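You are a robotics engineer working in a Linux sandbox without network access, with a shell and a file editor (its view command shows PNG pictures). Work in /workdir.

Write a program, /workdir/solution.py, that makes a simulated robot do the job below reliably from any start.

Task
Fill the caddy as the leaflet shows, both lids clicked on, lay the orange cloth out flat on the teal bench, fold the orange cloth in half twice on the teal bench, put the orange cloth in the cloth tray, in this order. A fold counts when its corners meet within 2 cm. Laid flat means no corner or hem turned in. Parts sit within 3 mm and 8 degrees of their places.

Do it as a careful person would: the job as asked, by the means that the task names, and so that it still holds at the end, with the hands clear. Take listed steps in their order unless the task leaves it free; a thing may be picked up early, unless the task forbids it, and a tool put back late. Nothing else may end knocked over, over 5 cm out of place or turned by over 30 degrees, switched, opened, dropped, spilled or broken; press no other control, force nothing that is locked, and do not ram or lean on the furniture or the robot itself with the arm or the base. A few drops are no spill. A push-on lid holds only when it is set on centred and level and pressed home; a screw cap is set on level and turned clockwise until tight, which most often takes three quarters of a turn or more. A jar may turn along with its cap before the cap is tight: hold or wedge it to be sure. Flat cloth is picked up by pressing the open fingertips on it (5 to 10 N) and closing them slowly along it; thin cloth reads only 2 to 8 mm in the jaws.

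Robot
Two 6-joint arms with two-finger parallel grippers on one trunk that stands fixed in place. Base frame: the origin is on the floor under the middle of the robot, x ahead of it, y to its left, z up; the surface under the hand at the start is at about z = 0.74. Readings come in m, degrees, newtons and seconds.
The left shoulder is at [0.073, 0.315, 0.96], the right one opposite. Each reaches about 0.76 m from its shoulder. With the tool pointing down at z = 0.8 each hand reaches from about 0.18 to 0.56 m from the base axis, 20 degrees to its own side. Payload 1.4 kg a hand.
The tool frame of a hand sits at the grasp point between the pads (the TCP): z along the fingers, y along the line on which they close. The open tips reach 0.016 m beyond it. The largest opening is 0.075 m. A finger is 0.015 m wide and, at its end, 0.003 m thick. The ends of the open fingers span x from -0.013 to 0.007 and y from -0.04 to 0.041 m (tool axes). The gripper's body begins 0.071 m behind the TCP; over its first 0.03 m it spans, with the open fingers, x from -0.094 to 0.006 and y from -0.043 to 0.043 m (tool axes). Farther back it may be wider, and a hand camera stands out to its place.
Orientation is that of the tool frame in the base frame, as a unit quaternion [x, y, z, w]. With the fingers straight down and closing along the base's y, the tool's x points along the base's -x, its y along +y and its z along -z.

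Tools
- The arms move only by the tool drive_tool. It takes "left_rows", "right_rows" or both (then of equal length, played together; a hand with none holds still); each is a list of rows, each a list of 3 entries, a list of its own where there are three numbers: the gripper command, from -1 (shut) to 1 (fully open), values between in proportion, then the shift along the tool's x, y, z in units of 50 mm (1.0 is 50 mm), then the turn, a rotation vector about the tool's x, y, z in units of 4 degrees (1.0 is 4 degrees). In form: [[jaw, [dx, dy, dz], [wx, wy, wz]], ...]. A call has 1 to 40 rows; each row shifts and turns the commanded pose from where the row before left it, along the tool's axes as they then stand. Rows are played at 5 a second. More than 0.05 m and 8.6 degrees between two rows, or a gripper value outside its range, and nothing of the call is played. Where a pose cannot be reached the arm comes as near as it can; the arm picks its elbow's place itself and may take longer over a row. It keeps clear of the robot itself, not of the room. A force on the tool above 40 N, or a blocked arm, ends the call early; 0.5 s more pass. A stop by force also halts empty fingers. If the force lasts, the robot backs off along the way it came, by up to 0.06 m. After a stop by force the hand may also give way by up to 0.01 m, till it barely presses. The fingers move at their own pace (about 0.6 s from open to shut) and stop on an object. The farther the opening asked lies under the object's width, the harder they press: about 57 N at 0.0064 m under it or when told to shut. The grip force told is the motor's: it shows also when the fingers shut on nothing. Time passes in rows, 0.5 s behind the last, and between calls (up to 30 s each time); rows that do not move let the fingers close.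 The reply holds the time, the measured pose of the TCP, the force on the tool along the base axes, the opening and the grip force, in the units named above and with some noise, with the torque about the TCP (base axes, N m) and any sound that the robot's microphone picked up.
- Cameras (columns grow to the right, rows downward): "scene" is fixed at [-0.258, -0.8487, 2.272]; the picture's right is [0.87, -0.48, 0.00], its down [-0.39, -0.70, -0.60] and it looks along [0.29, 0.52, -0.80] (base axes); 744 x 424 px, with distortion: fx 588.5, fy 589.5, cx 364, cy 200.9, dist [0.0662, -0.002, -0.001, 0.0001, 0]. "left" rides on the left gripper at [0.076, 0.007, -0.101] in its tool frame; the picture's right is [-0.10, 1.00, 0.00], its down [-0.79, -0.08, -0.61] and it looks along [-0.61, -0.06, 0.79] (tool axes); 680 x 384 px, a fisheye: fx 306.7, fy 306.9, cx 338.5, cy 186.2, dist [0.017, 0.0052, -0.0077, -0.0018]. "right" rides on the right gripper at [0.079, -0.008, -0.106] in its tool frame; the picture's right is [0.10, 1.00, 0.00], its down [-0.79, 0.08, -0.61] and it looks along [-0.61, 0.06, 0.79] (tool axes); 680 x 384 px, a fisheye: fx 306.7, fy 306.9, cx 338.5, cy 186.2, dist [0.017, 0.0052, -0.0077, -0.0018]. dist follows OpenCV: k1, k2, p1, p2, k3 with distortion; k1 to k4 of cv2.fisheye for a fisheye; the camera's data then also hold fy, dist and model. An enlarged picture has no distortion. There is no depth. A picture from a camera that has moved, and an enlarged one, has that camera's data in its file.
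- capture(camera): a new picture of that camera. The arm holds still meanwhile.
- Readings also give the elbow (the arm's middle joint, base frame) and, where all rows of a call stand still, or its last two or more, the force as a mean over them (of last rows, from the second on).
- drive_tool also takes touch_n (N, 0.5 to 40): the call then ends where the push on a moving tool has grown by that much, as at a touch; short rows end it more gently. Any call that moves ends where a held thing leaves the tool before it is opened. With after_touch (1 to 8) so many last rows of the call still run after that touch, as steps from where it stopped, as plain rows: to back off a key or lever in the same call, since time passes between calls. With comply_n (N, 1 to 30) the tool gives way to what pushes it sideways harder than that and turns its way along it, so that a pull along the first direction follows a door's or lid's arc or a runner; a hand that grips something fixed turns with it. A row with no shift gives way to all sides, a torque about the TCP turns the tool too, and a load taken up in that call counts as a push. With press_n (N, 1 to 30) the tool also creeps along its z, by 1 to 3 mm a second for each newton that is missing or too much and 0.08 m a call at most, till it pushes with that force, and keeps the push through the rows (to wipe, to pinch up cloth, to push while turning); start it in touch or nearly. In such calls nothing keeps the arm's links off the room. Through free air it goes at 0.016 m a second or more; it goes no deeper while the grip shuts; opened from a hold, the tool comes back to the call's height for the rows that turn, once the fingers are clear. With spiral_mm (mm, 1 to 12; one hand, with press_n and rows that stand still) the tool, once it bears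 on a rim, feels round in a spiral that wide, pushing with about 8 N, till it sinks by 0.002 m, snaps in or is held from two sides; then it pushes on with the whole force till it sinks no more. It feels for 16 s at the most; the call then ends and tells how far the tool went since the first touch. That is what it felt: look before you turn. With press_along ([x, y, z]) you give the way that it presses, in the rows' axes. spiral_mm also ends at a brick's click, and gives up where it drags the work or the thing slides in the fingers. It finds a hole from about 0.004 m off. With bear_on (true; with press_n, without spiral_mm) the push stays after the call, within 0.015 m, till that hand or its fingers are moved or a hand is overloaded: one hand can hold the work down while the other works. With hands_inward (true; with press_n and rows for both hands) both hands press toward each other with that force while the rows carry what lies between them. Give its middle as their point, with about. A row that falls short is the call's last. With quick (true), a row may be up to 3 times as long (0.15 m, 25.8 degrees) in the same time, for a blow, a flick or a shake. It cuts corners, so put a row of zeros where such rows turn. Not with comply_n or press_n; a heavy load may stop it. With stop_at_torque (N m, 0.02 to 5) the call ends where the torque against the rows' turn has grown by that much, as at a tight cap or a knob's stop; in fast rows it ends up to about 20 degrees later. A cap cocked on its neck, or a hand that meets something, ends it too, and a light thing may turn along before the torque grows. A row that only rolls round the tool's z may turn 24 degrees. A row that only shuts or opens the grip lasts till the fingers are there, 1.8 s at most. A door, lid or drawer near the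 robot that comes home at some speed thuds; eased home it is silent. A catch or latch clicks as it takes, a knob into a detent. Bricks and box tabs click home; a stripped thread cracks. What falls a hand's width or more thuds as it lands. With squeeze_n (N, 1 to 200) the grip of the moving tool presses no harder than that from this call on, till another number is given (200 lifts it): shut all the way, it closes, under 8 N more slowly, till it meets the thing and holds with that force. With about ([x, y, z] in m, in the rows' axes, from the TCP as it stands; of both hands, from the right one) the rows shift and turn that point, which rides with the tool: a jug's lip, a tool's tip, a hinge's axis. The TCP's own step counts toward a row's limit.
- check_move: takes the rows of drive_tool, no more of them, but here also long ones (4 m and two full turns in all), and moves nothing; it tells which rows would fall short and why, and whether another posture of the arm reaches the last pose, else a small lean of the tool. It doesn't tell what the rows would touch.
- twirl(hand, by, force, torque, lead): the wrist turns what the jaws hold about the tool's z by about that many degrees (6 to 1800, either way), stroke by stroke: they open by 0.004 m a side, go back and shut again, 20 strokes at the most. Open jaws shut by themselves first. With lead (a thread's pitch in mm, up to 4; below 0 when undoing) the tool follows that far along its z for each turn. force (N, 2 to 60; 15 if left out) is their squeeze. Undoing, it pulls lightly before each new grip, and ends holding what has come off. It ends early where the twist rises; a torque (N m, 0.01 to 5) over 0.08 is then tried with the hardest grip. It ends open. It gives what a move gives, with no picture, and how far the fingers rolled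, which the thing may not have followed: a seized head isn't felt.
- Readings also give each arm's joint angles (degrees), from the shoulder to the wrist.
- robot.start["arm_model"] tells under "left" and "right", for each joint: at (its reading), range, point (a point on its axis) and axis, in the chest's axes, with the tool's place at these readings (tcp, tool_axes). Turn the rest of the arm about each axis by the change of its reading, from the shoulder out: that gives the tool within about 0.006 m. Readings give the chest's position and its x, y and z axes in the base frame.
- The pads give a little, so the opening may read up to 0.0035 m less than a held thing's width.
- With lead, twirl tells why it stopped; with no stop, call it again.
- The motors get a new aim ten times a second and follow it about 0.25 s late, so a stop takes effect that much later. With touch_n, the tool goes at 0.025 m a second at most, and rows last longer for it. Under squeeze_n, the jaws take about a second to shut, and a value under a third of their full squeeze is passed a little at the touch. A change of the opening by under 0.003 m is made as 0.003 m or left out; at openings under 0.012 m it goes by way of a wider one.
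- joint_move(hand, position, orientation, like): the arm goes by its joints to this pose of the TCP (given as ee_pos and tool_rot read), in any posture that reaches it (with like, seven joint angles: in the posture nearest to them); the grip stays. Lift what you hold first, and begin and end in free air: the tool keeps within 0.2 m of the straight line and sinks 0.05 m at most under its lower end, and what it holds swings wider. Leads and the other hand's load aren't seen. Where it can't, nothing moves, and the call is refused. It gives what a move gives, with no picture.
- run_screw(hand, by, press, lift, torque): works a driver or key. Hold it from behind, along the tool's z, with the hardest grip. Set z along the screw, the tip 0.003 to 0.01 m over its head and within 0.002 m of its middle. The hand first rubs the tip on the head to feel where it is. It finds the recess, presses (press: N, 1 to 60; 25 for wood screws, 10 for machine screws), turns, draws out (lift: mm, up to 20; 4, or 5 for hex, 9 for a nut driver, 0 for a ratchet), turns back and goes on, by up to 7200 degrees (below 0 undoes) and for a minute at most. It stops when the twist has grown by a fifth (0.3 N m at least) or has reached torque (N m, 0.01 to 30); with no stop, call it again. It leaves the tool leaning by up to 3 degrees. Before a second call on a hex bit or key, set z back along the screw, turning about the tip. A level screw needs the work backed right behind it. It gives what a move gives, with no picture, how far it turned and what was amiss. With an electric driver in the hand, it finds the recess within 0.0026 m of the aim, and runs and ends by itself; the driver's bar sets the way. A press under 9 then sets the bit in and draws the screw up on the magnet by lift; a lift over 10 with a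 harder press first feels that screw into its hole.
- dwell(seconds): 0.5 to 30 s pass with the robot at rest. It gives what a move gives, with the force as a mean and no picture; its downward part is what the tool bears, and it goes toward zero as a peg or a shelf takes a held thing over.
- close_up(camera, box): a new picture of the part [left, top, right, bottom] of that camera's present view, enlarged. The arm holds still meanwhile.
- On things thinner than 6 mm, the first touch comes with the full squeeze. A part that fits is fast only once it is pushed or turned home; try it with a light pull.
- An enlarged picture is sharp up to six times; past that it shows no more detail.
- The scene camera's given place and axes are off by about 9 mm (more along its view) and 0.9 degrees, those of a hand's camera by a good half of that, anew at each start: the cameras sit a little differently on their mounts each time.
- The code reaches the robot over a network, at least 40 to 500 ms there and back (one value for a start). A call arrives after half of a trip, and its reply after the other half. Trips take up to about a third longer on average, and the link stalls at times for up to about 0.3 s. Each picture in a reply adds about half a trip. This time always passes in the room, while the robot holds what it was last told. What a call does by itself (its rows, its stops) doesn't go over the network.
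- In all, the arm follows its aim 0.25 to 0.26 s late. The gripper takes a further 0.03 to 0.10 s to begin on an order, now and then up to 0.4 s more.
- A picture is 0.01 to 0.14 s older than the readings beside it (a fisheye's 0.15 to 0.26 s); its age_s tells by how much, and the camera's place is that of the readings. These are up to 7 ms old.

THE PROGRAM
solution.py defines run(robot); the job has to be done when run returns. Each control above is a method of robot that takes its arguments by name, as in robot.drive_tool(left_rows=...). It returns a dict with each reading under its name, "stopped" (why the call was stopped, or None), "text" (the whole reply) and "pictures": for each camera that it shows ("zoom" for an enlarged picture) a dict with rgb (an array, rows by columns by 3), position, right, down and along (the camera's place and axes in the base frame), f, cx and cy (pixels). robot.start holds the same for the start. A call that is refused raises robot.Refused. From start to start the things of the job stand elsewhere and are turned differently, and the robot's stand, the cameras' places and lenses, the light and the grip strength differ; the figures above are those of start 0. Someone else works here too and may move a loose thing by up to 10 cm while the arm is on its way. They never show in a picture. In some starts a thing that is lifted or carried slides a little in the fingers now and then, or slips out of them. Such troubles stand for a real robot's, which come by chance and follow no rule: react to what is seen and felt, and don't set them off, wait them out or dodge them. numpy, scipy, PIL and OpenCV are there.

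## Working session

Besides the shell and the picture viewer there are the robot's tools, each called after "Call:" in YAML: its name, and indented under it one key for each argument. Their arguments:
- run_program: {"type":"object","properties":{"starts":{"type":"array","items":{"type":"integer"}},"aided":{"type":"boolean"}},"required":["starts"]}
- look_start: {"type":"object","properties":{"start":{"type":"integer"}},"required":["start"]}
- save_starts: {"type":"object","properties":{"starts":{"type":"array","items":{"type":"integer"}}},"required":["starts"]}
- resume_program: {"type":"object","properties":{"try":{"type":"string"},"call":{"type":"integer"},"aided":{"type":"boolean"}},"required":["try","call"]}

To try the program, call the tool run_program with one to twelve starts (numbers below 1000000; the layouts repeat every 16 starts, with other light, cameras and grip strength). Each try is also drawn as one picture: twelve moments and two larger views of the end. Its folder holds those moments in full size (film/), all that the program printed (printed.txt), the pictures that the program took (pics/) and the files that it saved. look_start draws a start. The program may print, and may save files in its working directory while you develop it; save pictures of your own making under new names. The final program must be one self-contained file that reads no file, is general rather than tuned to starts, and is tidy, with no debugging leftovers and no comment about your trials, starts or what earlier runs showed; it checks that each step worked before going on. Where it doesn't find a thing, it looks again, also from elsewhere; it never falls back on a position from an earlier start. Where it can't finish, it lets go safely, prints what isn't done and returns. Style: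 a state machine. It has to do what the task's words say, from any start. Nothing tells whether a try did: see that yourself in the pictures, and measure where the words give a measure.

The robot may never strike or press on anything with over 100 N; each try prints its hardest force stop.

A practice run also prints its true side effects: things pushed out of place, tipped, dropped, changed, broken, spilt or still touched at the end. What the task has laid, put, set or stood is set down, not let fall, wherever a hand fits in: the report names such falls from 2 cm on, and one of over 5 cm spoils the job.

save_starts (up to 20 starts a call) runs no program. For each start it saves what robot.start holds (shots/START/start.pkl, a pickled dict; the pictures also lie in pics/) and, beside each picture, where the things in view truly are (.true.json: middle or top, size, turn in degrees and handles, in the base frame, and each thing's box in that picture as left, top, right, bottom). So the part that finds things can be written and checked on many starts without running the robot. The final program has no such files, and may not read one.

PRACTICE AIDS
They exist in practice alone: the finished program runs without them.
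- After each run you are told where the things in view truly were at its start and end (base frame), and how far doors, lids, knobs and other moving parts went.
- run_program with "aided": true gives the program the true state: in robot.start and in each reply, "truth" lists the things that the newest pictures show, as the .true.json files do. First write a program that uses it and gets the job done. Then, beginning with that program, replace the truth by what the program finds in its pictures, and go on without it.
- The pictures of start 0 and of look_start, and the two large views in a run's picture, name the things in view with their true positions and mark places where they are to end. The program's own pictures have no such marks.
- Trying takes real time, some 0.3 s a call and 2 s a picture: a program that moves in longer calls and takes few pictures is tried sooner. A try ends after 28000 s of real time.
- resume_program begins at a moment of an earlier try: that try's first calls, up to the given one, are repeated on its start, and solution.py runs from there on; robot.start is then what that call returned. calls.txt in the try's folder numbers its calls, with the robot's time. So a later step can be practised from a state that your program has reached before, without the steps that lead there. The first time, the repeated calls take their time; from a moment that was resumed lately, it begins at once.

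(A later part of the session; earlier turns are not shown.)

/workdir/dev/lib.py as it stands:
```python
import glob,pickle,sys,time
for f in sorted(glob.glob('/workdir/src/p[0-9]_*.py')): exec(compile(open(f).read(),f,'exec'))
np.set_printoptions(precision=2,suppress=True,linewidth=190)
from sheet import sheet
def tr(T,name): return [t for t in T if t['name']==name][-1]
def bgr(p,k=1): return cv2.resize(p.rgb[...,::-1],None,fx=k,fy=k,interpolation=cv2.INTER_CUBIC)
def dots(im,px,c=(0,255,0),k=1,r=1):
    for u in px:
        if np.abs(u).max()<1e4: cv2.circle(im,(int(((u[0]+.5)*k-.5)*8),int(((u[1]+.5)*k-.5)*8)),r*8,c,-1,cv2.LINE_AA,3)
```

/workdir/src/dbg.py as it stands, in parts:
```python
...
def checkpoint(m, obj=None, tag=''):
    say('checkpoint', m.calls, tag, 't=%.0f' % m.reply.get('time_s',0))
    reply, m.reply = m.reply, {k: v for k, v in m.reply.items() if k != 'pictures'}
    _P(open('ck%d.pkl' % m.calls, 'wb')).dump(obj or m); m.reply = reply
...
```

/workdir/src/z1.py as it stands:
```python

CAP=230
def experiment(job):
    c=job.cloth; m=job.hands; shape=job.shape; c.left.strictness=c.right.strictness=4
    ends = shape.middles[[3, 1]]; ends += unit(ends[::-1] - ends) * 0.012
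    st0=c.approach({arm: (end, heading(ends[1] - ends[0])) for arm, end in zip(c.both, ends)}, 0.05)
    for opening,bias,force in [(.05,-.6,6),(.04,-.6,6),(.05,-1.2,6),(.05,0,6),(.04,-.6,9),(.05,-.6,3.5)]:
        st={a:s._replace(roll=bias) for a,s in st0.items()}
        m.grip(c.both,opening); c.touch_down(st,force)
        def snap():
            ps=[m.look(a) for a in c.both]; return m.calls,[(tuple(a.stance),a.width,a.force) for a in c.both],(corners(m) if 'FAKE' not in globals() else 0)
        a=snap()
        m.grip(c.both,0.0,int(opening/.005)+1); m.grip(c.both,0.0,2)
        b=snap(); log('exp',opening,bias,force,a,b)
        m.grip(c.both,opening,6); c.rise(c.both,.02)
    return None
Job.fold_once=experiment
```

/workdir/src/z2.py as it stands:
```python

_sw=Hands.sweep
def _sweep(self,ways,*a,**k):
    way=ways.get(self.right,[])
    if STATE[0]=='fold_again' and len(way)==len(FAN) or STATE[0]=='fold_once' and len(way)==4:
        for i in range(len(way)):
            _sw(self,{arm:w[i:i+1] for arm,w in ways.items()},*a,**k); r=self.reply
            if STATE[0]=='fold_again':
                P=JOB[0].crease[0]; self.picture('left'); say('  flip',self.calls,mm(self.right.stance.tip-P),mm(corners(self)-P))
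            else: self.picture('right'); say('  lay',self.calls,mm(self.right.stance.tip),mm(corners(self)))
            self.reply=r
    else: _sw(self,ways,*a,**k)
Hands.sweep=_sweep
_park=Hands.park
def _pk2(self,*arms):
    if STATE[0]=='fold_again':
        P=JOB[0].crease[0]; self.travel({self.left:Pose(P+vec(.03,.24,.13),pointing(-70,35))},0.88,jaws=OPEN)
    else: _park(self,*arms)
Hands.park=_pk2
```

```bash
cd /workdir/src; cat p4_hands.py; cd ../dev; cat s3.sh; ls /workdir/runs | tail -14
```

```text
# ------------------------------------------------------------ looking and going

CRUISE = 0.95
ARM_GAP = 0.012
VIEWS = ((0, 0, 0, 0.36), (-50, 10, 15, 0.30), (45, 25, -15, 0.33), (-20, 35, 0, 0.40), (25, -8, 20, 0.30),
         (-75, 0, -15, 0.33), (70, 5, 10, 0.32))
YAW_STEPS, LEAN_STEPS = (grid.ravel() for grid in np.meshgrid(np.arange(-120.0, 121, 6), np.arange(-60.0, 81, 4)))
SHELF = Plan((0.13, -0.25), (0.75, 0.8), 0.003)
Post = namedtuple("Post", "foot radius height")


class Hands(Motion):
    """Motion that is guided by the hand cameras."""

    def __init__(self, robot):
        super().__init__(robot)
        self.survey = Survey(self.arms.values())
        self.left, self.right = self.arms["left"], self.arms["right"]
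        self.own = {self.left: "caddy", self.right: "tray"}
        self.posts, self.maps = {}, {}

    def look(self, arm, box=None, fixtures=(), search=False):
        """A posed picture; the named fixtures in it refine the calibration."""
        picture = self.survey.adopt(self.picture(arm.name, box), arm)
        picture.shows = [name for name in fixtures if self.survey.observe(picture, name, search)]
        return picture

    @staticmethod
    def viewing(arm, target, rot, distance, down=17.0, aside=0.0):
        """The tool's pose from which a target shows at these angles from the fingers' direction."""
        sight = unit(vec(-np.tan(np.radians(down)), np.tan(np.radians(aside)), 1))
        return Pose(target - rot @ (sight * distance + arm.mount.p), rot)

    @staticmethod
    def bearing(arm, point):
        return heading(point - arm.chain.base)

    def gaps(self, points, ignore=()):
        """How far points are from the fixed things, the robot's platform and the standing parts."""
        x, y, z = np.moveaxis(to_local(self.survey.pose_of("caddy"), points), -1, 0)
        caddy, tray = FIXTURES["caddy"], FIXTURES["tray"]
        across = np.abs(to_local(self.survey.pose_of("tray"), points)[..., :2]).max(-1)
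        gaps = {"caddy": np.maximum.reduce([np.abs(x) - caddy.half[0], np.abs(y) - caddy.half[1], z - caddy.height]),
                "leaflet": np.maximum.reduce([0.05 + 0.6 * z - 0.8 * x, -0.19 - y, z - 0.26]),
                "walls": np.minimum(0.29 - x, 0.37 - y),
                "platform": norm(np.maximum(points[..., ::2] - PLATFORM_EDGE, 0)) - 0.008,
                "tray": np.maximum(np.abs(across - tray.half[0] + 0.003) - 0.003, z - tray.height)}
        for name, (foot, radius, height) in self.posts.items():
            gaps[name] = np.maximum(norm(points[..., :2] - foot[:2]) - radius, points[..., 2] - foot[2] - height)
        cells = tuple(np.moveaxis(np.clip(SHELF.index(points), 0, np.array(SHELF.xy.shape[:2]) - 1).astype(int), -1, 0))
        if "covered" in self.maps:
            gaps["leaflet"] = np.maximum(gaps["leaflet"], self.maps["covered"][cells] - 0.3 * z - 0.005)
        if "cloth" in self.maps:
            gaps["cloth"] = np.maximum(self.maps["cloth"][cells] + 0.004, z - 0.055)
        return np.minimum.reduce([gap for name, gap in gaps.items() if name not in ignore])

    def clearance(self, arm, poses, opening, ignore=()):
        """How far a hand keeps from all things at each of several poses; only the fingers may touch the bench."""
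        fingers, body = (carried(poses, points) for points in hand_points(opening))
        forearm = self.gaps(arm.balls(poses)[..., 5:, :]) - BALL_RADII[5:]
        return np.concatenate([self.gaps(fingers, ignore), self.gaps(body), body[..., 2] - BENCH_Z, forearm], -1).min(-1)

    def stances(self, wishes, opening, sag=0.0, gap=ARM_GAP):
        """The stances nearest to the wished ones that are in reach and clear of all things and of each other."""
        options = []
        for arm, (tip, yaw, lean, roll) in wishes.items():
            yaws, leans = yaw + YAW_STEPS, lean + LEAN_STEPS
            poses = tipped(tip, yaws, leans, roll)
            costs = np.hypot(arm.strictness * YAW_STEPS, 1.3 * LEAN_STEPS)
            costs = 0.3 * costs if arm.laden else costs + 30 * (leans < -0.5)
            good = np.flatnonzero(arm.comfortable(poses, sag) & (leans > (-40 if arm.laden else -15)))
            clear = self.clearance(arm, picked(poses, good), arm.width if arm.laden else opening)
            if np.all(clear < 0):
                raise Trouble(f"the {arm.name} hand finds no room at {np.round(tip, 3)}")
            costs[good] = np.hypot(costs[good], 8000 * np.maximum(0.012 - clear, 0))
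            good = good[clear >= 0]
            options.append((costs[good] ** 2, yaws[good], leans[good], arm.balls(picked(poses, good))))
        options += [(np.zeros(1), None, None, arm.balls(arm.pose)[None]) for arm in self.own if arm not in wishes]
        return {arm: wishes[arm]._replace(yaw=yaws[i], lean=leans[i])
                for arm, (_, yaws, leans, _), i in zip(wishes, options, self._pair(*options, gap))}

    @staticmethod
    def _pair(first, second, gap):
        """The cheapest pair of two arms' options in which they keep clear of each other."""
        order = np.argsort(first[0][:, None] + second[0], axis=None)
        for start in range(0, min(len(order), 100000), 2000):
            i, j = np.divmod(order[start:start + 2000], len(second[0]))
            clear = np.flatnonzero(apart(first[3][i], second[3][j]) > gap)
            if len(clear):
                return i[clear[0]], j[clear[0]]
        raise Trouble("the hands would meet")

    def _course(self, ways, gap):
        """Joint readings along lists of wished stances, and the index of the wish that each is on its way to."""
        knots = {arm: np.array([vec(*stance) for stance in (arm.stance, *way)]) for arm, way in ways.items()}
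        for way in knots.values():
            way[:, 3] = np.unwrap(way[:, 3], period=360)
        lengths = np.max([norm(np.diff(way, axis=0) * np.repeat([1, 0.002], 3)) for way in knots.values()], 0)
        paths, legs, last = {arm: [] for arm in ways}, [], {arm: way[0] for arm, way in knots.items()}
        for i, length in enumerate(lengths):
            for part in np.linspace(0, 1, int(length / 0.04) + 2)[1:]:
                wishes = {arm: way[i] + (way[i + 1] - way[i]) * part for arm, way in knots.items()}
                stay = 0.0 if (i, part) == (len(lengths) - 1, 1) else 0.3
                wishes = {arm: Stance(wish[:3], *(wish + (last[arm] - wish) * stay)[3:5], wish[5]) for arm, wish in wishes.items()}
                for arm, stance in self.stances(wishes, max(arm.jaw for arm in ways), gap=gap).items():
                    last[arm] = vec(*stance)
                    paths[arm].append(arm.solve(tipped(*stance)))
                legs.append(i)
        return paths, legs

    def sweep(self, ways, step=0.015, **options):
        """Take the fingertips through lists of wished stances, with more room if the robot finds the arms too near."""
        for gap in ARM_GAP + np.array([0.0, 0.015, 0.03]):
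            paths, legs = self._course(ways, gap)
            if self.through(paths, step, **options):
                return
            if self.reply["stopped"]:
                break
            leg = legs[np.argmin(sum(norm(path - arm.q) for arm, path in paths.items()))]
            ways, step = {arm: way[leg:] for arm, way in ways.items()}, step * 0.7
        raise Trouble(f"a move was stopped: {self.reply['stopped'] or 'out of reach'}")

    def raised(self, arm, pose, height):
        """A reachable pose at least this high, over or else behind the given one."""
        lifted = shifted(pose, UP * max(height - pose.p[2], 0))
        yaw = self.bearing(arm, pose.p)
        for back, lean in itertools.product((0, 0.03, 0.06, 0.1, 0.15), (0, 8, 16, 25)):
            goal = Pose(lifted.p - towards(yaw) * back, turn(towards(yaw - 90) * np.radians(lean)) @ pose.R)
            if arm.reaches(goal):
                return goal
        raise Trouble(f"the {arm.name} hand has no room above {np.round(pose.p, 3)}")

    def swing(self, goals, step, detour=True, **options):
        """Turn each joint evenly, both arms together or one first, so that they keep clear of each other."""
        ways = {arm: np.linspace(arm.q, arm.joints_for(goals[arm]) if arm in goals else arm.q, 11) for arm in self.own}
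        left, right = (arm.balls(stacked([arm.true_pose(q, arm.errors) for q in way])) for arm, way in ways.items())
        gaps, even = apart(left[:, None], right), np.arange(11)
        early, late = np.minimum(np.arange(21), 10), np.maximum(np.arange(21) - 10, 0)
        timing = max(((even, even), (early, late), (late, early)), key=lambda t: min(gaps[t][1:-1].min(), 2 * ARM_GAP))
        if detour and gaps[timing].min() < min(gaps[0, 0], ARM_GAP) - 0.008 and not any(arm.laden for arm in ways):
            homes = {arm: self.home(arm) for arm in self.own}
            return self.swing(homes, step, False) and self.swing(goals, step, False, **options)
        return self.through({arm: ways[arm][steps[1:]] for arm, steps in zip(ways, timing) if arm in goals}, step,
                            **options)

    def travel(self, goals, height=CRUISE, **options):
        """Go up, across and down to the goals."""
        overs = {arm: self.raised(arm, goal, height) for arm, goal in goals.items()}
        low = any(goal.p[2] < height for goal in goals.values())
        for pace in (0.025, 0.015, 0.01):
            ups = {arm: self.raised(arm, arm.pose, height) for arm in goals if arm.pose.p[2] < height - 0.02}
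            if ((not ups or self.straight(ups, pace)) and self.swing(overs, 1.6 * pace, **({} if low else options))
                    and (not low or self.straight(goals, pace, **options))):
                return
            if self.reply["stopped"]:
                break
        raise Trouble(f"a move was stopped: {self.reply['stopped'] or 'out of reach'}")

    @staticmethod
    def home(arm):
        """A pose on the hand's own side, high over the bench's front edge."""
        yaw = np.sign(arm.chain.base[1]) * 25
        return Pose(vec(arm.chain.base[:2], 1.0) + towards(yaw) * 0.24, pointing(yaw))

    def park(self, *arms):
        self.travel({arm: self.home(arm) for arm in arms}, jaws=OPEN)

    def find_fixtures(self):
        """Look about until each hand has seen its own fingers and, roughly, the fixture on its side."""
        blind, places = set(self.own), {}
        for aside, out, yaw in ((0, 0.22, 0), (0.1, 0.22, 25), (-0.1, 0.22, -25), (0, 0.3, 0), (0.1, 0.27, -40),
                                (-0.1, 0.27, 40), (0, 0.18, 50), (0, 0.18, -50)):
            arms = [arm for arm in self.own if arm in blind or arm not in places]
            if not arms:
                break
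            self.travel({arm: Pose(vec(arm.chain.base[:2] + [out, aside], 1.0), pointing(yaw, 8)) for arm in arms},
                        jaws=OPEN, rest=1)
            for arm in arms:
                picture = self.look(arm)
                if arm in blind and self.survey.observe_fingers(picture):
                    blind.remove(arm)
                place = self.survey.match(picture, self.own[arm])
                if place is not None:
                    places[arm] = vec(place[:2], BENCH_Z)
        if len(places) < len(self.own):
            raise Trouble("the caddy or the tray was not found")
        return places

    def fixture_view(self, arm, target, swing, lean, roll, distance):
        tray, yaw = self.own[arm] == "tray", self.bearing(arm, target) + swing * np.sign(arm.chain.base[1])
        for more, farther, down in itertools.product((0, 10, 20), (0, 0.04, -0.03), (19, 25)):
            rot = turn(towards(yaw) * np.radians(roll)) @ pointing(yaw, lean + more)
            goal = self.viewing(arm, target, rot, distance + farther + 0.04 * tray, down + 6 * tray)
            if goal.p[2] > 0.9 and arm.comfortable(goal):
                return goal
        return None

    def calibrate(self):
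        """Look at the fixtures from many sides, which tells how the arms truly stand."""
        places, seen = self.find_fixtures(), dict.fromkeys(self.own, 0)
        for view in VIEWS * 2:
            goals = {arm: self.fixture_view(arm, places[arm], *view) for arm in self.own if seen[arm] < 6}
            goals = {arm: goal for arm, goal in goals.items() if goal is not None}
            if goals:
                self.travel(goals, 0.9, rest=1)
            for arm in goals:
                if self.look(arm, fixtures=[self.own[arm]], search=True).shows:
                    places[arm] = self.survey.pose_of(self.own[arm]).p
                    seen[arm] += 1
        if min(seen.values()) < 3:
            raise Trouble("the caddy or the tray was not seen clearly")
        for arm, other in ((self.left, self.right), (self.right, self.left)):
            self.park(other)
            self.look_across(arm, self.own[other])
        self.park(self.right)

    def look_across(self, arm, name):
        """Look at the other hand's fixture, which ties the two arms' calibrations together."""
        target, side = self.survey.pose_of(name).p, np.sign(arm.chain.base[1])
        for spot in ((0.33, 0.02 * side), (0.42, 0.08 * side), (0.25, 0.0)):
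            yaw = heading(target - vec(spot, 0))
            goal = Pose(vec(spot, 1.02), pointing(yaw, 25))
            if arm.comfortable(goal):
                self.travel({arm: goal}, rest=1)
                if self.look(arm, fixtures=[name], search=True).shows:
                    return
for d in $(ls -d /workdir/runs/$1_start* | sort -t t -k3 -n); do echo "== ${d##*/} $(grep variant $d/say.txt | cut -c9-) $(grep -o 'checkpoint [0-9]* [a-z]*_[a-z]*' $d/say.txt | grep -v choose | awk '{printf "%s", ($3=="scrape_corner"?"X":$3=="fold_once"?" F" $2 " ":substr($3,1,1))}')"; grep -E "^see (pack|tray)|TROU|EXC|CAP|far|peek|shut" $d/say.txt | sed -E "s/ blunt \[[^]]*\]//; s/ top / t/; s/ U0.... at \[[^]]*\]//; s/, /,/g; s/ cam \[[^]]*\]//; s/^ +//; s/peek //; s/open 0...//" | cut -c1-150; done
100_start8
101_start8
102_start0
102_start12
102_start15
102_start16
102_start18
102_start2
102_start20
102_start24
102_start28
102_start31
102_start4
102_start8
```

```bash
cd /workdir/dev; bash s3.sh 102 | grep -v "^far"
```

```text
== 102_start0 (0.026, 0.044, 4, 0.024) ssssssd
TROUBLE spread_cloth 98 Trouble('the cloth is not in the fingers') swing 
CAP
== 102_start2 (0.026, 0.044, 0, 0.024) ssdd F117 fsi
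pinched 127 [438,-193,739] [[-139,301,1],[-139,-16,3],[139,-15,5],[139,298,1]]
hung 129 [589,-186,912] [[7,288,45],[-8,7,41],[0,2,42],[11,252,47]]
laid 132 [355,-191,752] [[140,298,1],[137,-18,1],[137,-15,6],[141,295,1]]
see packet 159 A0.26 len [153,157,157,151]  t14 MAX 4 xy 4 [[1,-1,1],[1,-1,5],[0,3,2],[0,-2,2]]
down 168 [421,-43,739] [[75,149,1],[75,149,5],[73,151,2],[74,148,2]]
shut w1.8 -2/-3/-3
pinched 172 [414,-33,740] [[81,140,1],[80,122,5],[78,139,3],[80,139,2]]
laid 175 [422,-417,754] [[79,159,5],[79,129,9],[73,158,8],[78,159,6]]
see tray 182 A0.26 len [153,154,166,154]  t35 MAX 29 xy 29 [[1,8,5],[2,-22,9],[-4,7,8],[0,8,6]]
== 102_start4 (0.026, 0.044, 4, 0.024) sssssd F156 fsi
TROUBLE spread_cloth 90 Trouble('the cloth is not in the fingers') shut 
TROUBLE spread_cloth 110 Trouble('the cloth is not in the fingers') shut 
TROUBLE spread_cloth 130 Trouble('the cloth is not in the fingers') shut 
pinched 167 [437,-155,738] [[-137,295,2],[-140,-20,1],[137,-9,1],[143,295,3]]
hung 169 [574,-185,906] [[-60,265,57],[11,-1,34],[21,26,36],[-11,281,44]]
laid 172 [339,-189,751] [[122,279,0],[132,-20,2],[136,-3,1],[142,297,5]]
see packet 204 A0.25 len [151,156,147,153]  t21 MAX 27 xy 26 [[-10,-16,0],[3,7,8],[4,4,8],[4,5,3]]
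down 213 [399,-33,739] [[62,124,0],[75,146,9],[76,144,9],[76,145,3]]
shut w10.6 -0/-1/2
pinched 217 [400,-22,742] [[61,112,0],[73,128,11],[74,127,11],[75,132,4]]
laid 220 [384,-414,758] [[56,142,5],[67,125,13],[65,127,14],[57,142,13]]
see tray 227 A0.25 len [147,149,148,166]  t29 MAX 22 xy 20 [[-6,8,5],[7,-9,13],[4,-6,13],[-5,8,13]]
== 102_start8 (0.032, 0.05, 4, 0.027) ssssdd F175 fsi
pinched 185 [424,-198,738] [[-123,309,2],[-137,-8,1],[137,-23,1],[156,288,1]]
hung 187 [574,-188,910] [[44,280,51],[10,11,45],[11,1,40],[34,297,58]]
laid 190 [336,-190,752] [[139,304,1],[127,-12,3],[133,-14,2],[142,297,2]]
see packet 222 A0.26 len [156,152,158,159]  t18 MAX 13 xy 12 [[1,2,1],[-1,-9,7],[-1,4,10],[-1,3,1]]
down 230 [399,-32,739] [[76,146,1],[74,136,7],[74,149,10],[74,147,1]]
shut w2.0 -2/0/1
pinched 234 [403,-26,739] [[73,139,1],[70,124,7],[69,140,12],[71,142,1]]
laid 236 [393,-418,758] [[80,158,5],[76,126,11],[71,156,18],[78,159,5]]
see tray 243 A0.26 len [154,151,163,156]  t25 MAX 32 xy 32 [[4,8,5],[1,-23,11],[-6,7,18],[2,9,5]]
== 102_start12 (0.026, 0.044, 4, 0.024) sd F84 fsi
pinched 96 [452,-253,740] [[-153,285,1],[-135,-24,1],[138,-4,10],[126,310,1]]
hung 98 [592,-238,918] [[-61,261,67],[17,0,52],[39,8,59],[-28,262,53]]
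laid 101 [357,-244,754] [[121,302,5],[136,-8,9],[137,-7,15],[137,305,1]]
see packet 131 A0.25 len [156,158,142,151]  t27 MAX 17 xy 17 [[-12,2,3],[5,-3,1],[3,-5,1],[3,6,1]]
down 139 [419,-80,739] [[58,140,3],[74,136,1],[73,133,2],[73,144,1]]
shut w12.2 -0/-1/1
pinched 143 [417,-72,740] [[59,131,4],[75,122,3],[74,123,2],[74,135,1]]
laid 146 [422,-468,757] [[73,139,6],[79,127,7],[78,129,6],[80,141,6]]
see tray 153 A0.26 len [153,152,153,159]  t22 MAX 13 xy 13 [[-5,6,6],[1,-7,7],[1,-6,6],[3,7,5]]
== 102_start15 (0.026, 0.044, 4, 0.024) ssdd F119 fsi
pinched 129 [428,-132,737] [[-116,297,12],[-138,-14,4],[137,-18,1],[154,294,1]]
hung 131 [575,-135,916] [[-27,283,51],[13,-9,50],[16,-1,55],[13,284,34]]
laid 134 [336,-137,751] [[151,290,1],[132,-25,1],[135,-19,1],[153,292,1]]
see packet 167 A0.25 len [153,156,149,152]  t17 MAX 14 xy 5 [[2,-2,1],[0,3,14],[-2,-2,12],[1,2,2]]
down 176 [401,11,738] [[86,142,1],[83,146,14],[82,142,12],[85,146,2]]
shut w8.0 -2/-1/1
pinched 180 [404,22,739] [[83,130,1],[79,127,16],[76,124,14],[82,131,2]]
laid 183 [377,-363,756] [[80,137,5],[84,128,16],[74,133,18],[80,138,6]]
see tray 190 A0.26 len [152,157,157,156]  t25 MAX 15 xy 11 [[1,3,5],[4,-7,16],[-6,-1,18],[0,4,6]]
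== 102_start16 (0.026, 0.044, 0, 0.024) ssssssd
TROUBLE spread_cloth 58 Trouble('the cloth is not in the fingers') swing 
TROUBLE spread_cloth 106 Trouble('the cloth is not in the fingers') shut 
CAP
== 102_start18 (0.026, 0.044, 4, 0.024) ssdd F116 fsi
pinched 126 [437,-180,738] [[-142,296,1],[-135,-21,3],[140,-12,5],[133,301,1]]
hung 128 [592,-185,909] [[15,289,57],[11,8,40],[18,-2,42],[22,266,55]]
laid 131 [357,-190,753] [[133,300,2],[136,-17,1],[135,-14,7],[139,297,1]]
see packet 160 A0.25 len [149,156,157,154]  t13 MAX 9 xy 8 [[-5,0,1],[3,-1,6],[1,3,1],[0,-2,1]]
down 169 [416,-35,738] [[74,145,1],[82,144,6],[80,148,1],[79,143,1]]
shut w2.3 -3/-1/1
pinched 173 [417,-25,739] [[73,136,1],[80,125,6],[76,136,2],[78,134,1]]
laid 176 [419,-414,753] [[64,146,5],[76,128,9],[67,145,6],[68,146,5]]
see tray 183 A0.25 len [149,151,156,160]  t24 MAX 21 xy 20 [[-5,4,5],[7,-13,9],[-2,4,7],[-1,5,5]]
== 102_start20 (0.026, 0.044, 4, 0.024) ssdssdss
TROUBLE spread_cloth 113 Trouble('the cloth is not in the fingers') shut 
TROUBLE spread_cloth 134 Trouble('the cloth is not in the fingers') shut 
TROUBLE spread_cloth 171 Trouble('the cloth is not in the fingers') swing 
CAP
== 102_start24 (0.026, 0.044, 0, 0.024) sssddd F161 fsi
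pinched 171 [427,-199,737] [[-126,307,1],[-112,-9,1],[131,-23,6],[141,282,21]]
hung 173 [573,-189,908] [[-1,297,52],[-12,-2,60],[3,10,26],[45,254,69]]
laid 176 [338,-190,752] [[139,285,5],[84,-25,7],[123,-22,4],[132,282,22]]
see packet 205 A0.25 len [154,149,161,155]  t30 MAX 26 xy 25 [[8,-3,5],[-16,-7,9],[7,5,15],[2,6,15]]
down 214 [397,-45,740] [[80,140,5],[56,136,9],[79,148,15],[74,149,15]]
shut w1.7 -7/0/-3
pinched 218 [401,-39,740] [[76,134,5],[55,120,8],[74,141,16],[70,142,16]]
laid 220 [393,-416,757] [[70,154,9],[49,125,12],[64,162,21],[64,160,19]]
see tray 227 A0.27 len [154,153,164,157]  t30 MAX 39 xy 38 [[8,4,9],[-12,-25,12],[2,12,21],[2,10,19]]
== 102_start28 (0.026, 0.044, 4, 0.024) ssdssd F165 fsi
pinched 175 [433,-240,738] [[-140,294,3],[-134,-18,1],[141,-10,1],[135,300,6]]
hung 177 [592,-236,908] [[-50,266,68],[14,3,39],[10,8,42],[-27,296,63]]
laid 180 [355,-243,751] [[136,293,1],[137,-15,4],[139,-12,4],[137,296,13]]
see packet 206 A0.25 len [150,156,146,155]  t22 MAX 14 xy 8 [[3,-3,1],[0,1,13],[0,-1,13],[-3,3,13]]
down 215 [418,-87,738] [[74,138,1],[70,142,13],[71,140,13],[68,143,12]]
shut w12.0 1/-1/1
pinched 219 [416,-74,739] [[76,125,1],[70,125,12],[72,124,12],[72,129,12]]
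laid 221 [423,-467,756] [[72,139,5],[70,133,14],[69,132,13],[69,139,15]]
see tray 228 A0.26 len [155,158,152,155]  t22 MAX 11 xy 7 [[2,3,5],[0,-3,15],[-1,-4,14],[-1,4,16]]
== 102_start31 (0.026, 0.044, 0, 0.024) sssd F127 fsi
pinched 137 [427,-111,738] [[-122,306,2],[-135,-8,5],[136,-28,11],[150,286,1]]
hung 139 [571,-133,909] [[-1,287,40],[21,13,47],[27,-7,43],[3,254,46]]
laid 142 [337,-136,752] [[141,299,1],[135,-12,1],[134,-19,13],[138,294,2]]
see packet 174 A0.26 len [156,153,155,155]  t21 MAX 12 xy 10 [[3,-1,1],[-2,-4,10],[-1,6,3],[-1,-2,2]]
down 183 [395,15,740] [[83,148,1],[78,145,10],[79,155,4],[79,147,2]]
shut w2.9 1/-1/-2
pinched 187 [396,28,740] [[81,135,1],[73,127,11],[75,139,6],[77,134,2]]
laid 190 [374,-364,755] [[79,143,5],[71,129,15],[71,145,10],[75,142,6]]
see tray 197 A0.25 len [153,153,152,153]  t22 MAX 18 xy 16 [[5,3,5],[-3,-11,15],[-3,5,10],[1,2,6]]
```

```bash
cd /workdir/runs; for r in $(ls | cut -c1-3 | sort -u | tail -28); do n=$(ls -d ${r}_* | wc -l); [ $n -ge 4 ] || continue; s=$(cat ${r}_*/say.txt | grep -c "checkpoint.*spread_cloth"); d=$(cat ${r}_*/say.txt | grep -c "checkpoint.*drag_cloth"); f=$(cat ${r}_*/say.txt | grep -c "checkpoint.*fold_once"); t1=$(cat ${r}_*/say.txt | grep "TROUBLE spread" | grep -c shut); t2=$(cat ${r}_*/say.txt | grep "TROUBLE spread" | grep -c swing); t3=$(cat ${r}_*/say.txt | grep -c "TROUBLE"); echo $r n=$n spreads=$s drags=$d folds=$f shutfail=$t1 swingfail=$t2 troubles=$t3; done; grep -hE "^see cloth|pinch |TROU|drop" 102_start20/say.txt | cut -c1-170 | head -50
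```

```text
097 n=10 spreads=64 drags=124 folds=9 shutfail=0 swingfail=2 troubles=39
098 n=10 spreads=27 drags=31 folds=10 shutfail=0 swingfail=0 troubles=1
099 n=10 spreads=57 drags=49 folds=6 shutfail=0 swingfail=1 troubles=19
102 n=12 spreads=44 drags=20 folds=9 shutfail=6 swingfail=3 troubles=9
see cloth 36 A0.30 U0.706 at [405, -46] len [196, 219, 87, 200] blunt [18, 14, -6, 9] open 0.31 top 66
  pinch 45 l -22/-0/-0 w2.4 [372, 40, 740] r 44/28/-0 w1.9 [305, -83, 740]
  drop 51 l 5/-8/0 w2.2 [258, 49, 764] r 69/6/0 w1.9 [259, -135, 765]
see cloth 60 A0.75 U0.261 at [380, -40] len [228, 300, 243, 293] blunt [5, -11, -2, 4] open 0.73 top 31
  pinch 75 l -71/28/3 w2.2 [266, -145, 742] r 91/3/4 w3.6 [502, -148, 740]
  drop 78 l -100/1/0 w2.2 [258, 61, 764] r -1/-9/1 w2.6 [256, -156, 760]
see cloth 87 A0.82 U0.250 at [364, -43] len [315, 292, 254, 253] blunt [6, -4, 6, 12] open 0.77 top 24
see cloth 104 A0.95 U0.155 at [484, -21] len [314, 312, 266, 309] blunt [25, 4, 2, 11] open 0.91 top 20
  pinch 113 l 86/0/-1 w8.6 [370, 110, 741] r 30/44/-0 w0.0 [617, 58, 736]
TROUBLE spread_cloth 113 Trouble('the cloth is not in the fingers') shut 
see cloth 124 A0.91 U0.139 at [483, -18] len [292, 310, 269, 297] blunt [-5, 8, 1, 16] open 0.90 top 18
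  pinch 134 l -46/0/0 w2.4 [375, 126, 741] r 43/-0/0 w0.0 [353, -128, 739]
TROUBLE spread_cloth 134 Trouble('the cloth is not in the fingers') shut 
see cloth 145 A0.91 U0.155 at [481, -15] len [295, 299, 281, 292] blunt [-7, 2, 2, 19] open 0.89 top 19
see cloth 161 A0.99 U0.124 at [437, -36] len [306, 313, 302, 293] blunt [-10, 2, -1, 21] open 0.95 top 23
  pinch 170 l 33/19/-0 w1.9 [551, 64, 739] r -27/12/-0 w2.0 [559, -151, 737]
TROUBLE spread_cloth 171 Trouble('the cloth is not in the fingers') swing 
see cloth 183 A0.19 U0.818 at [349, -126] len [78, 163, 115, 218] blunt [7, -12, 3, 21] open 0.20 top 69
  pinch 194 l -86/24/-0 w2.2 [393, -54, 741] r 52/19/0 w2.2 [280, -172, 739]
  drop 202 l -46/-4/-1 w2.2 [253, 83, 762] r 97/1/-0 w2.2 [256, -175, 766]
```

```bash
cd /workdir/runs; for s in 0 4 16; do echo == $s; grep -hE "^see cloth|pinch |TROU|drop" 102_start$s/say.txt | sed -E 's/ blunt \[[^]]*\]//; s/, /,/g' | cut -c1-130 | head -24; done; cat ../dev/fv2.py
```

```text
== 0
see cloth 36 A0.31 U0.703 at [364,-35] len [141,213,118,214] open 0.31 top 57
  pinch 45 l -62/41/0 w2.0 [285,9,744] r 39/4/2 w3.6 [314,-117,740]
  drop 53 l -75/2/-0 w2.0 [264,118,764] r 26/-6/1 w2.2 [268,-103,765]
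see cloth 62 A0.75 U0.315 at [371,7] len [273,243,225,329] open 0.72 top 42
  pinch 73 l 77/-0/-2 w2.0 [260,128,743] r -1/32/-1 w2.0 [521,64,739]
  drop 77 l 1/35/0 w1.9 [611,133,755] r -102/-31/-1 w1.9 [607,-117,756]
see cloth 86 A0.90 U0.160 at [500,0] len [293,292,279,313] open 0.88 top 31
  pinch 97 l -39/-0/-1 w1.9 [349,101,742] r 51/-0/0 w1.9 [406,-142,738]
TROUBLE spread_cloth 98 Trouble('the cloth is not in the fingers') swing 
see cloth 110 A0.19 U0.819 at [412,82] len [140,122,176,130] open 0.22 top 57
  pinch 118 l -61/45/-1 w2.0 [440,117,743] r 67/48/1 w2.4 [460,33,738]
  drop 125 l -62/36/-0 w2.0 [610,68,765] r 65/39/1 w2.2 [610,-60,764]
see cloth 134 A0.34 U0.666 at [547,-21] len [213,198,139,200] open 0.32 top 49
  pinch 143 l -42/32/2 w2.4 [462,33,741] r 42/11/2 w2.4 [524,-99,737]
  drop 151 l -70/1/-0 w2.4 [264,132,765] r 13/-7/0 w2.4 [263,-118,762]
see cloth 160 A0.57 U0.711 at [344,-35] len [304,88,283,303] open 0.56 top 45
  pinch 170 l 26/-0/-0 w2.0 [472,29,740] r -87/-1/-2 w2.2 [313,-158,742]
  drop 175 l 39/32/-0 w2.0 [612,132,767] r -26/32/1 w2.2 [612,-123,760]
see cloth 184 A0.92 U0.151 at [503,0] len [317,269,292,300] open 0.89 top 30
== 4
see cloth 36 A0.30 U0.707 at [404,-46] len [190,217,95,195] open 0.31 top 66
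  pinch 45 l -28/-0/-1 w2.5 [371,39,740] r 44/28/-0 w4.1 [306,-85,739]
  drop 50 l 5/-8/1 w2.3 [259,44,762] r 70/9/-1 w2.0 [259,-132,765]
see cloth 59 A0.83 U0.222 at [388,-40] len [270,280,246,317] open 0.82 top 34
  pinch 68 l 39/3/-0 w2.2 [514,71,740] r -44/-1/-1 w1.8 [517,-174,739]
  drop 72 l 14/32/-1 w2.2 [615,71,765] r -32/26/-1 w1.8 [603,-165,761]
see cloth 81 A0.88 U0.260 at [479,-41] len [316,311,234,293] open 0.86 top 28
  pinch 90 l -47/0/-0 w0.0 [363,85,741] r 44/0/0 w2.0 [349,-167,738]
TROUBLE spread_cloth 90 Trouble('the cloth is not in the fingers') shut 
see cloth 101 A0.87 U0.143 at [476,-38] len [282,291,267,294] open 0.86 top 27
  pinch 110 l 31/40/-0 w1.8 [607,72,740] r -24/23/-1 w0.0 [598,-155,737]
TROUBLE spread_cloth 110 Trouble('the cloth is not in the fingers') shut 
see cloth 121 A0.89 U0.125 at [477,-41] len [295,295,263,296] open 0.88 top 22
  pinch 130 l -47/1/0 w0.0 [373,69,741] r 44/-0/-0 w2.0 [357,-160,738]
TROUBLE spread_cloth 130 Trouble('the cloth is not in the fingers') shut 
see cloth 141 A0.87 U0.141 at [476,-41] len [279,285,276,295] open 0.87 top 19
see cloth 156 A1.00 U0.027 at [437,-16] len [303,310,305,305] open 0.98 top 17
  pinch 166 l -90/0/0 w1.8 [440,123,741] r -90/0/0 w1.8 [437,-155,738]
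  drop 171 l -90/0/0 w1.8 [339,95,750]
  drop 193 r 83/-1/-34 w2.0 [339,96,759]
  drop 219 r -0/-0/-0 w4.3 [384,-414,758]
== 16
see cloth 48 A0.30 U0.707 at [364,-36] len [138,216,120,209] open 0.31 top 57
  pinch 57 l -58/28/-1 w0.9 [278,5,743] r 9/-0/3 w5.1 [324,-114,738]
TROUBLE spread_cloth 58 Trouble('the cloth is not in the fingers') swing 
see cloth 70 A0.16 U0.912 at [360,-46] len [20,226,179,160] open 0.19 top 59
  pinch 79 l -111/40/-0 w2.6 [393,4,742] r 51/12/-1 w5.3 [275,-74,739]
  drop 88 l -51/0/-1 w2.6 [261,128,764] r 100/1/-0 w2.3 [263,-117,765]
see cloth 97 A0.59 U0.424 at [335,1] len [293,178,297,187] open 0.59 top 31
  pinch 106 l 42/-0/-0 w2.3 [415,123,741] r -49/12/1 w0.0 [382,-134,739]
TROUBLE spread_cloth 106 Trouble('the cloth is not in the fingers') shut 
see cloth 117 A0.55 U0.461 at [328,-6] len [307,182,281,166] open 0.55 top 30
  pinch 124 l -49/-0/-0 w3.9 [271,139,742] r 65/0/1 w2.0 [247,-101,739]
  drop 127 l -40/-4/-0 w2.3 [264,122,763] r 74/8/0 w2.0 [263,-107,764]
see cloth 136 A0.52 U0.493 at [334,6] len [272,164,273,184] open 0.53 top 44
  pinch 145 l 43/0/-0 w2.0 [418,114,741] r -47/0/1 w2.0 [398,-108,739]
  drop 149 l 24/27/-1 w2.0 [612,115,765] r -18/33/1 w2.0 [615,-104,775]
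see cloth 158 A0.77 U0.240 at [489,8] len [250,275,252,294] open 0.77 top 30
  pinch 168 l 0/44/0 w2.0 [622,119,740] r 18/40/-0 w1.8 [366,116,740]
  drop 172 l 79/-7/-1 w2.1 [267,118,765] r 99/9/-1 w1.8 [268,-103,765]
see cloth 181 A0.82 U0.188 at [386,1] len [288,263,307,258] open 0.80 top 39
see cloth 197 A0.99 U0.065 at [472,7] len [296,306,311,306] open 0.98 top 10
"""fv2.py RUN px cols START:i,j,k ... : top views at the i-th see"""
from show import *
import sys,os
run=int(sys.argv[1]); W=int(sys.argv[2]); k=int(sys.argv[3]); ims=[]
for a in sys.argv[4:]:
    s,which=(a.split(':')+[''])[:2]; LOG,calls,P=load(run,s); E=[e for e in LOG if e[0]=='see']
    for j in (eval('['+which+']') if which else range(len(E))):
        if j>=len(E): continue
        e=E[j]; n=e[1]; c=(e[4].min(0)+e[4].max(0))/2; h=.19 if np.ptp(e[4],axis=0).max()>.24 else .13; pl=Plan(c-h,c+h,2*h/W); ps=[P[q] for q in range(n-4,n+1) if q in P and P[q].tool.p[2]>.88]
        vs=[p.read(p.rgb,pl.pixels(p,.742)) for p in ps]; w=[p.read(p.clear,pl.pixels(p,.742))>.99 for p in ps]; im=vs[0]
        for i,v in zip(vs[1:],w[1:]): im=np.where(v[...,None],i,im)
        im=np.uint8(im)[...,::-1].copy()
        for i,q in enumerate(e[5]): u=pl.index(q); cv2.circle(im,(int(u[1]),int(u[0])),3,[(255,0,0),(0,255,0),(0,0,0),(255,255,255)][i],1)
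        im=im[::-1,::-1][:W,:W].copy(); cv2.putText(im,f'{s}/{j} {n}',(3,12),0,.42,(0,255,255),1); ims.append(im)
    del LOG,calls,P
ims+=[ims[0]*0]*(-len(ims)%k); cv2.imwrite('/workdir/v/a.png',np.vstack([np.hstack(ims[i:i+k]) for i in range(0,len(ims),k)]))
```

```bash
cd /workdir/src; for f in old7*.txt z1.py z2.py z3.py x7.py xc.py; do if grep -q "def stow" $f; then echo "#### $f"; awk '/def stow/{p=1;print;next} p&&/^    def |^def |^class /{exit} p' $f | head -14 | cut -c1-170; fi; done; cd ../dev; for r in 098 099 097; do bash s3.sh $r | grep -E "^==|^see" | cut -c1-140 | head -32; done
```

```text
#### old7g.txt
    def stow(self, packet, way):
        """Take the packet by its last crease, which wraps all layers, and draw it over the rim into the tray."""
        hands, right = self.hands, self.right
        side = int(np.argmax(packet.middles @ towards(way + 180)))
        first = heading(cross(packet.corners[(side + 1) % 4] - packet.corners[side], UP)) % 360
        last = 270 + np.degrees(wrapped(4 * turn_of(self.tray.R)[2]) / 4)
        spot = packet.middles[side] - towards(first) * 0.008
        hands.park(self.left)
        right.strictness = 4
        self.pinch(self.approach({right: (spot, first - 270)}, 0.044), 5, -towards(first) * 0.022)
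        right.strictness = 1
        end = self.tray.p + towards(last) * 0.062
        stops = [(spot + UP * 0.015, first)] + [(end - towards(last) * back + UP * height, last) for back, height in (
            (0.24, 0.03), (0.2, 0.045), (0.1, 0.045), (0.02, 0.025), (0, 0.016))]
#### old7h.txt
    def stow(self, packet, way):
        """Take the packet by its last crease, which wraps all layers, and draw it over the rim into the tray."""
        hands, right = self.hands, self.right
        side = int(np.argmax(packet.middles @ towards(way + 180)))
        first = heading(cross(packet.corners[(side + 1) % 4] - packet.corners[side], UP)) % 360
        last = 270 + np.degrees(wrapped(4 * turn_of(self.tray.R)[2]) / 4)
        spot = packet.middles[side] - towards(first) * 0.008
        hands.park(self.left)
        right.strictness = 4
        self.pinch(self.approach({right: (spot, first - 270)}, 0.044), 5, -towards(first) * 0.022)
        right.strictness = 1
        end = self.tray.p + towards(last) * 0.062
        stops = [(spot + UP * 0.015, first)] + [(end - towards(last) * back + UP * height, last) for back, height in (
            (0.24, 0.03), (0.2, 0.045), (0.1, 0.045), (0.02, 0.025), (0, 0.016))]
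#### old7i.txt
    def stow(self, packet):
        """Take the packet by its last crease, which wraps all layers, and draw it over the rim into the tray."""
        hands, right = self.hands, self.right
        side = int(np.argmin(packet.middles[:, 1]))
        first = heading(cross(packet.corners[(side + 1) % 4] - packet.corners[side], UP)) % 360
        last = 270 + np.degrees(wrapped(4 * turn_of(self.tray.R)[2]) / 4)
        spot = packet.middles[side] - towards(first) * 0.008
        hands.park(self.left)
        right.strictness = 4
        self.pinch(self.approach({right: (spot, first - 270)}, 0.044), 5, -towards(first) * 0.022)
        right.strictness = 1
        end = self.tray.p + towards(last) * 0.062
        stops = [(spot + UP * 0.015, first)] + [(end - towards(last) * back + UP * height, last) for back, height in STOW
                                                if back <= max((end - spot) @ towards(last), 0)]
#### old7j.txt
    def stow(self, packet):
        """Take the packet by its last crease, which wraps all layers, and draw it over the rim into the tray."""
        hands, right = self.hands, self.right
        side = int(np.argmin(packet.middles[:, 1]))
        first = heading(cross(packet.corners[(side + 1) % 4] - packet.corners[side], UP)) % 360
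        last = 270 + np.degrees(wrapped(4 * turn_of(self.tray.R)[2]) / 4)
        spot = packet.middles[side] - towards(first) * 0.008
        hands.park(self.left)
        right.strictness = 4
        stance = self.approach({right: (spot, first - 270)}, 0.044)[right]
        self.pinch({right: stance._replace(tip=stance.tip + UP * 0.0015, roll=-4)}, 5, -towards(first) * 0.028)
        right.strictness = 1
        end = self.tray.p + towards(last) * 0.062
        stops = [(spot + UP * 0.015, first)] + [(end - towards(last) * back + UP * height, last) for back, height in STOW
== 098_start0  ssddd F131 
== 098_start2  sssdd F144 
== 098_start4  sssdd F137 
== 098_start6  ssdd F115 
== 098_start7  ssssdddd F192 
== 098_start9  ssddssdd F195 
== 098_start10  sddsd F130 
== 098_start11  ssddddd F167 
== 098_start12  sdddd F128 
== 098_start15  ssssdd F177 
== 099_start1  sssddsddd F205 fsi
see packet 245 A0.26 len [147,158,160,158] span [107,104,112,107]  t17 MAX 18 xy 18 [[7,-3,6],[3,-4,7],[0,1,1],[-9,7,2]]
see tray 266 A0.26 len [155,151,159,158] span [110,103,115,110]  t29 MAX 27 xy 27 [[4,1,15],[-5,-18,10],[3,8,5],[-2,9,8]]
== 099_start3  sssssssddddsd
== 099_start5  sssddsd F183 fsi
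see packet 221 A0.26 len [153,154,165,159] span [104,100,111,111]  t27 MAX 27 xy 25 [[6,9,9],[-14,-6,18],[2,-8,1],[5,5,1]]
see tray 242 A0.25 len [150,152,152,156] span [108,104,114,112]  t30 MAX 27 xy 23 [[5,5,15],[-6,-15,20],[-2,2,5],[3,7,5]]
== 099_start6  ssssssddsd F238 fsi
see packet 278 A0.25 len [151,145,160,159] span [109,95,102,112]  t33 MAX 51 xy 48 [[7,11,1],[4,9,18],[12,7,22],[-23,-27,6]]
see tray 299 A0.24 len [142,145,152,164] span [114,96,107,108]  t38 MAX 64 xy 64 [[8,10,5],[10,13,5],[15,10,17],[-33,-33,9]]
== 099_start7  ssddddsdddddssd
== 099_start8  sssd F126 fsissss
see packet 165 A0.25 len [156,150,165,148] span [108,98,105,111]  t28 MAX 43 xy 43 [[6,1,1],[6,4,1],[9,12,9],[-22,-18,3]]
see tray 186 A0.26 len [154,147,170,153] span [116,99,108,116]  t37 MAX 47 xy 46 [[6,3,5],[5,8,5],[7,14,16],[-17,-26,9]]
see packet 195 A0.07 len [291,86,16,323] span [14,95,111,116]  t37 MAX 47 xy 46 [[6,3,5],[5,8,5],[7,14,16],[-17,-26,9]]
see packet 204 A0.06 len [58,66,15,105] span [74,65,59,64]  t37 MAX 47 xy 46 [[6,3,5],[5,8,5],[7,14,16],[-17,-26,9]]
see packet 213 A0.06 len [63,69,7,106] span [72,67,60,63]  t37 MAX 47 xy 46 [[6,3,5],[5,8,5],[7,14,16],[-17,-26,9]]
== 099_start10  ssssddd F178 fssss
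== 099_start12  sdsssddddsddddd
== 099_start13  ssdd F112 fsi
see packet 148 A0.26 len [148,158,153,161] span [106,104,112,102]  t17 MAX 14 xy 14 [[-6,8,1],[3,-5,1],[3,-3,3],[-2,-1,1]]
see tray 170 A0.26 len [150,155,145,167] span [108,109,113,104]  t31 MAX 28 xy 27 [[-7,11,10],[5,-9,5],[10,-11,5],[-8,10,9]]
== 099_start14  ssssddssddsddd
== 097_start1  sddd F110 fsi
see packet 146 A0.26 len [156,153,151,159] span [108,108,110,104]  t21 MAX 20 xy 17 [[-4,7,2],[1,-10,13],[3,-4,17],[0,7,1]]
see tray 164 A0.28 len [166,157,166,160] span [115,107,119,106]  t21 MAX 35 xy 34 [[-3,14,7],[-1,-17,14],[4,-14,16],[0,17,5]]
== 097_start2  sddssdddssdddsdddddssddsdddssddsddd
== 097_start3  sddsddsddd F224 fsssssssddddd F507 fsi
see packet 258 A0.28 len [159,170,145,177] span [107,113,117,112]  t17 MAX 45 xy 45 [[-22,0,1],[14,4,3],[23,6,1],[-14,-10,11]]
see packet 543 A0.27 len [160,155,153,169] span [99,109,113,111]  t21 MAX 49 xy 44 [[13,16,1],[-1,5,6],[-2,2,4],[-9,-22,21]]
see tray 562 A0.26 len [159,151,148,172] span [101,109,109,106]  t35 MAX 57 xy 54 [[11,19,5],[0,7,6],[-3,6,5],[-7,-32,23]]
== 097_start4  sdddddddddddddddddsddssddddddddddd
== 097_start5  sddsddd F174 fssssssdddd F428 fsi
see packet 462 A0.27 len [152,152,169,168] span [108,101,110,102]  t30 MAX 47 xy 47 [[6,6,1],[16,2,1],[-16,19,1],[-6,-27,0]]
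see tray 483 A0.26 len [154,148,163,164] span [111,103,105,107]  t30 MAX 19 xy 19 [[-3,9,5],[5,9,5],[-2,-9,8],[-1,-10,5]]
== 097_start6  sdddsdd F164 f
== 097_start7  ssssssssssss
== 097_start8  sdd F100 fsi
see packet 136 A0.26 len [154,151,160,161] span [110,108,110,100]  t25 MAX 34 xy 32 [[4,9,1],[12,-6,12],[-16,10,1],[0,-12,1]]
see tray 152 A0.26 len [151,155,151,157] span [112,107,107,104]  t30 MAX 21 xy 21 [[4,9,6],[11,-2,13],[-10,-3,8],[-4,-3,5]]
== 097_start9  sdddsdddsdddsddsdddsssddsddsdddsdd F663 fs
== 097_start13  ssddddddddddddddddd F345 fsi
see packet 380 A0.26 len [156,158,155,161] span [101,108,113,106]  t17 MAX 18 xy 18 [[-5,-5,1],[3,7,1],[6,7,1],[-4,-8,1]]
see tray 399 A0.26 len [150,156,150,162] span [106,104,113,106]  t21 MAX 10 xy 10 [[-4,-2,6],[2,2,5],[6,2,7],[-3,-2,5]]
```

```bash
cd /workdir/dev; cat show.py | head -40; python3 fv2.py 102 380 4 2:-2,-1 28:-2,-1 24:-2,-1 4:-2,-1 && echo ok
```

```text
from lib import *
def load(run,start=None):
    d=glob.glob('/workdir/runs/%03d_start%s'%(run,'*' if start is None else start))[0]
    LOG=pickle.load(open(d+'/log.pkl','rb')); calls={e[1]:e for e in LOG if e[0]=='call'}; P={}
    for e in LOG:
        if e[0]=='look':
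            r=calls[e[1]][4]; p=Picture(list(r['pictures'].values())[0]); p.pose=Pose(*e[3]); p.tool=Pose(*e[4]); p.opening=e[5]; p.state=e[6]; p.hand=e[2]; p.truth={t['name']:t for t in r.get('truth',[])}
            p.unmasked=p.clear.copy()
            for pts in finger_points(p.opening,.002):
                for part in (pts[:18],pts[9:]): p.hide(to_world(p.tool,part))
            p.hide(to_world(p.tool, block([-0.1, -0.06, -0.13], [0.007, 0.06, -0.061], 6)))
            P[e[1]]=p
    return LOG,calls,P
if __name__=='__main__':
    LOG,calls,P=load(int(sys.argv[1]),sys.argv[2]); ims=[]
    for n,p in P.items():
        im=bgr(p); im[p.clear==0]//=2; sv=Survey([]); sv.state=p.state
        for name in FIXTURES:
            po=sv.pose_of(name); dots(im,p.project(placed(po,box_outline(FIXTURES[name],to_local(po,p.pose.p))).points),(0,0,255))
        cv2.putText(im,str(n),(5,28),0,1,(0,255,255),2); ims.append(im)
    sheet(ims,4,450)
ok
```

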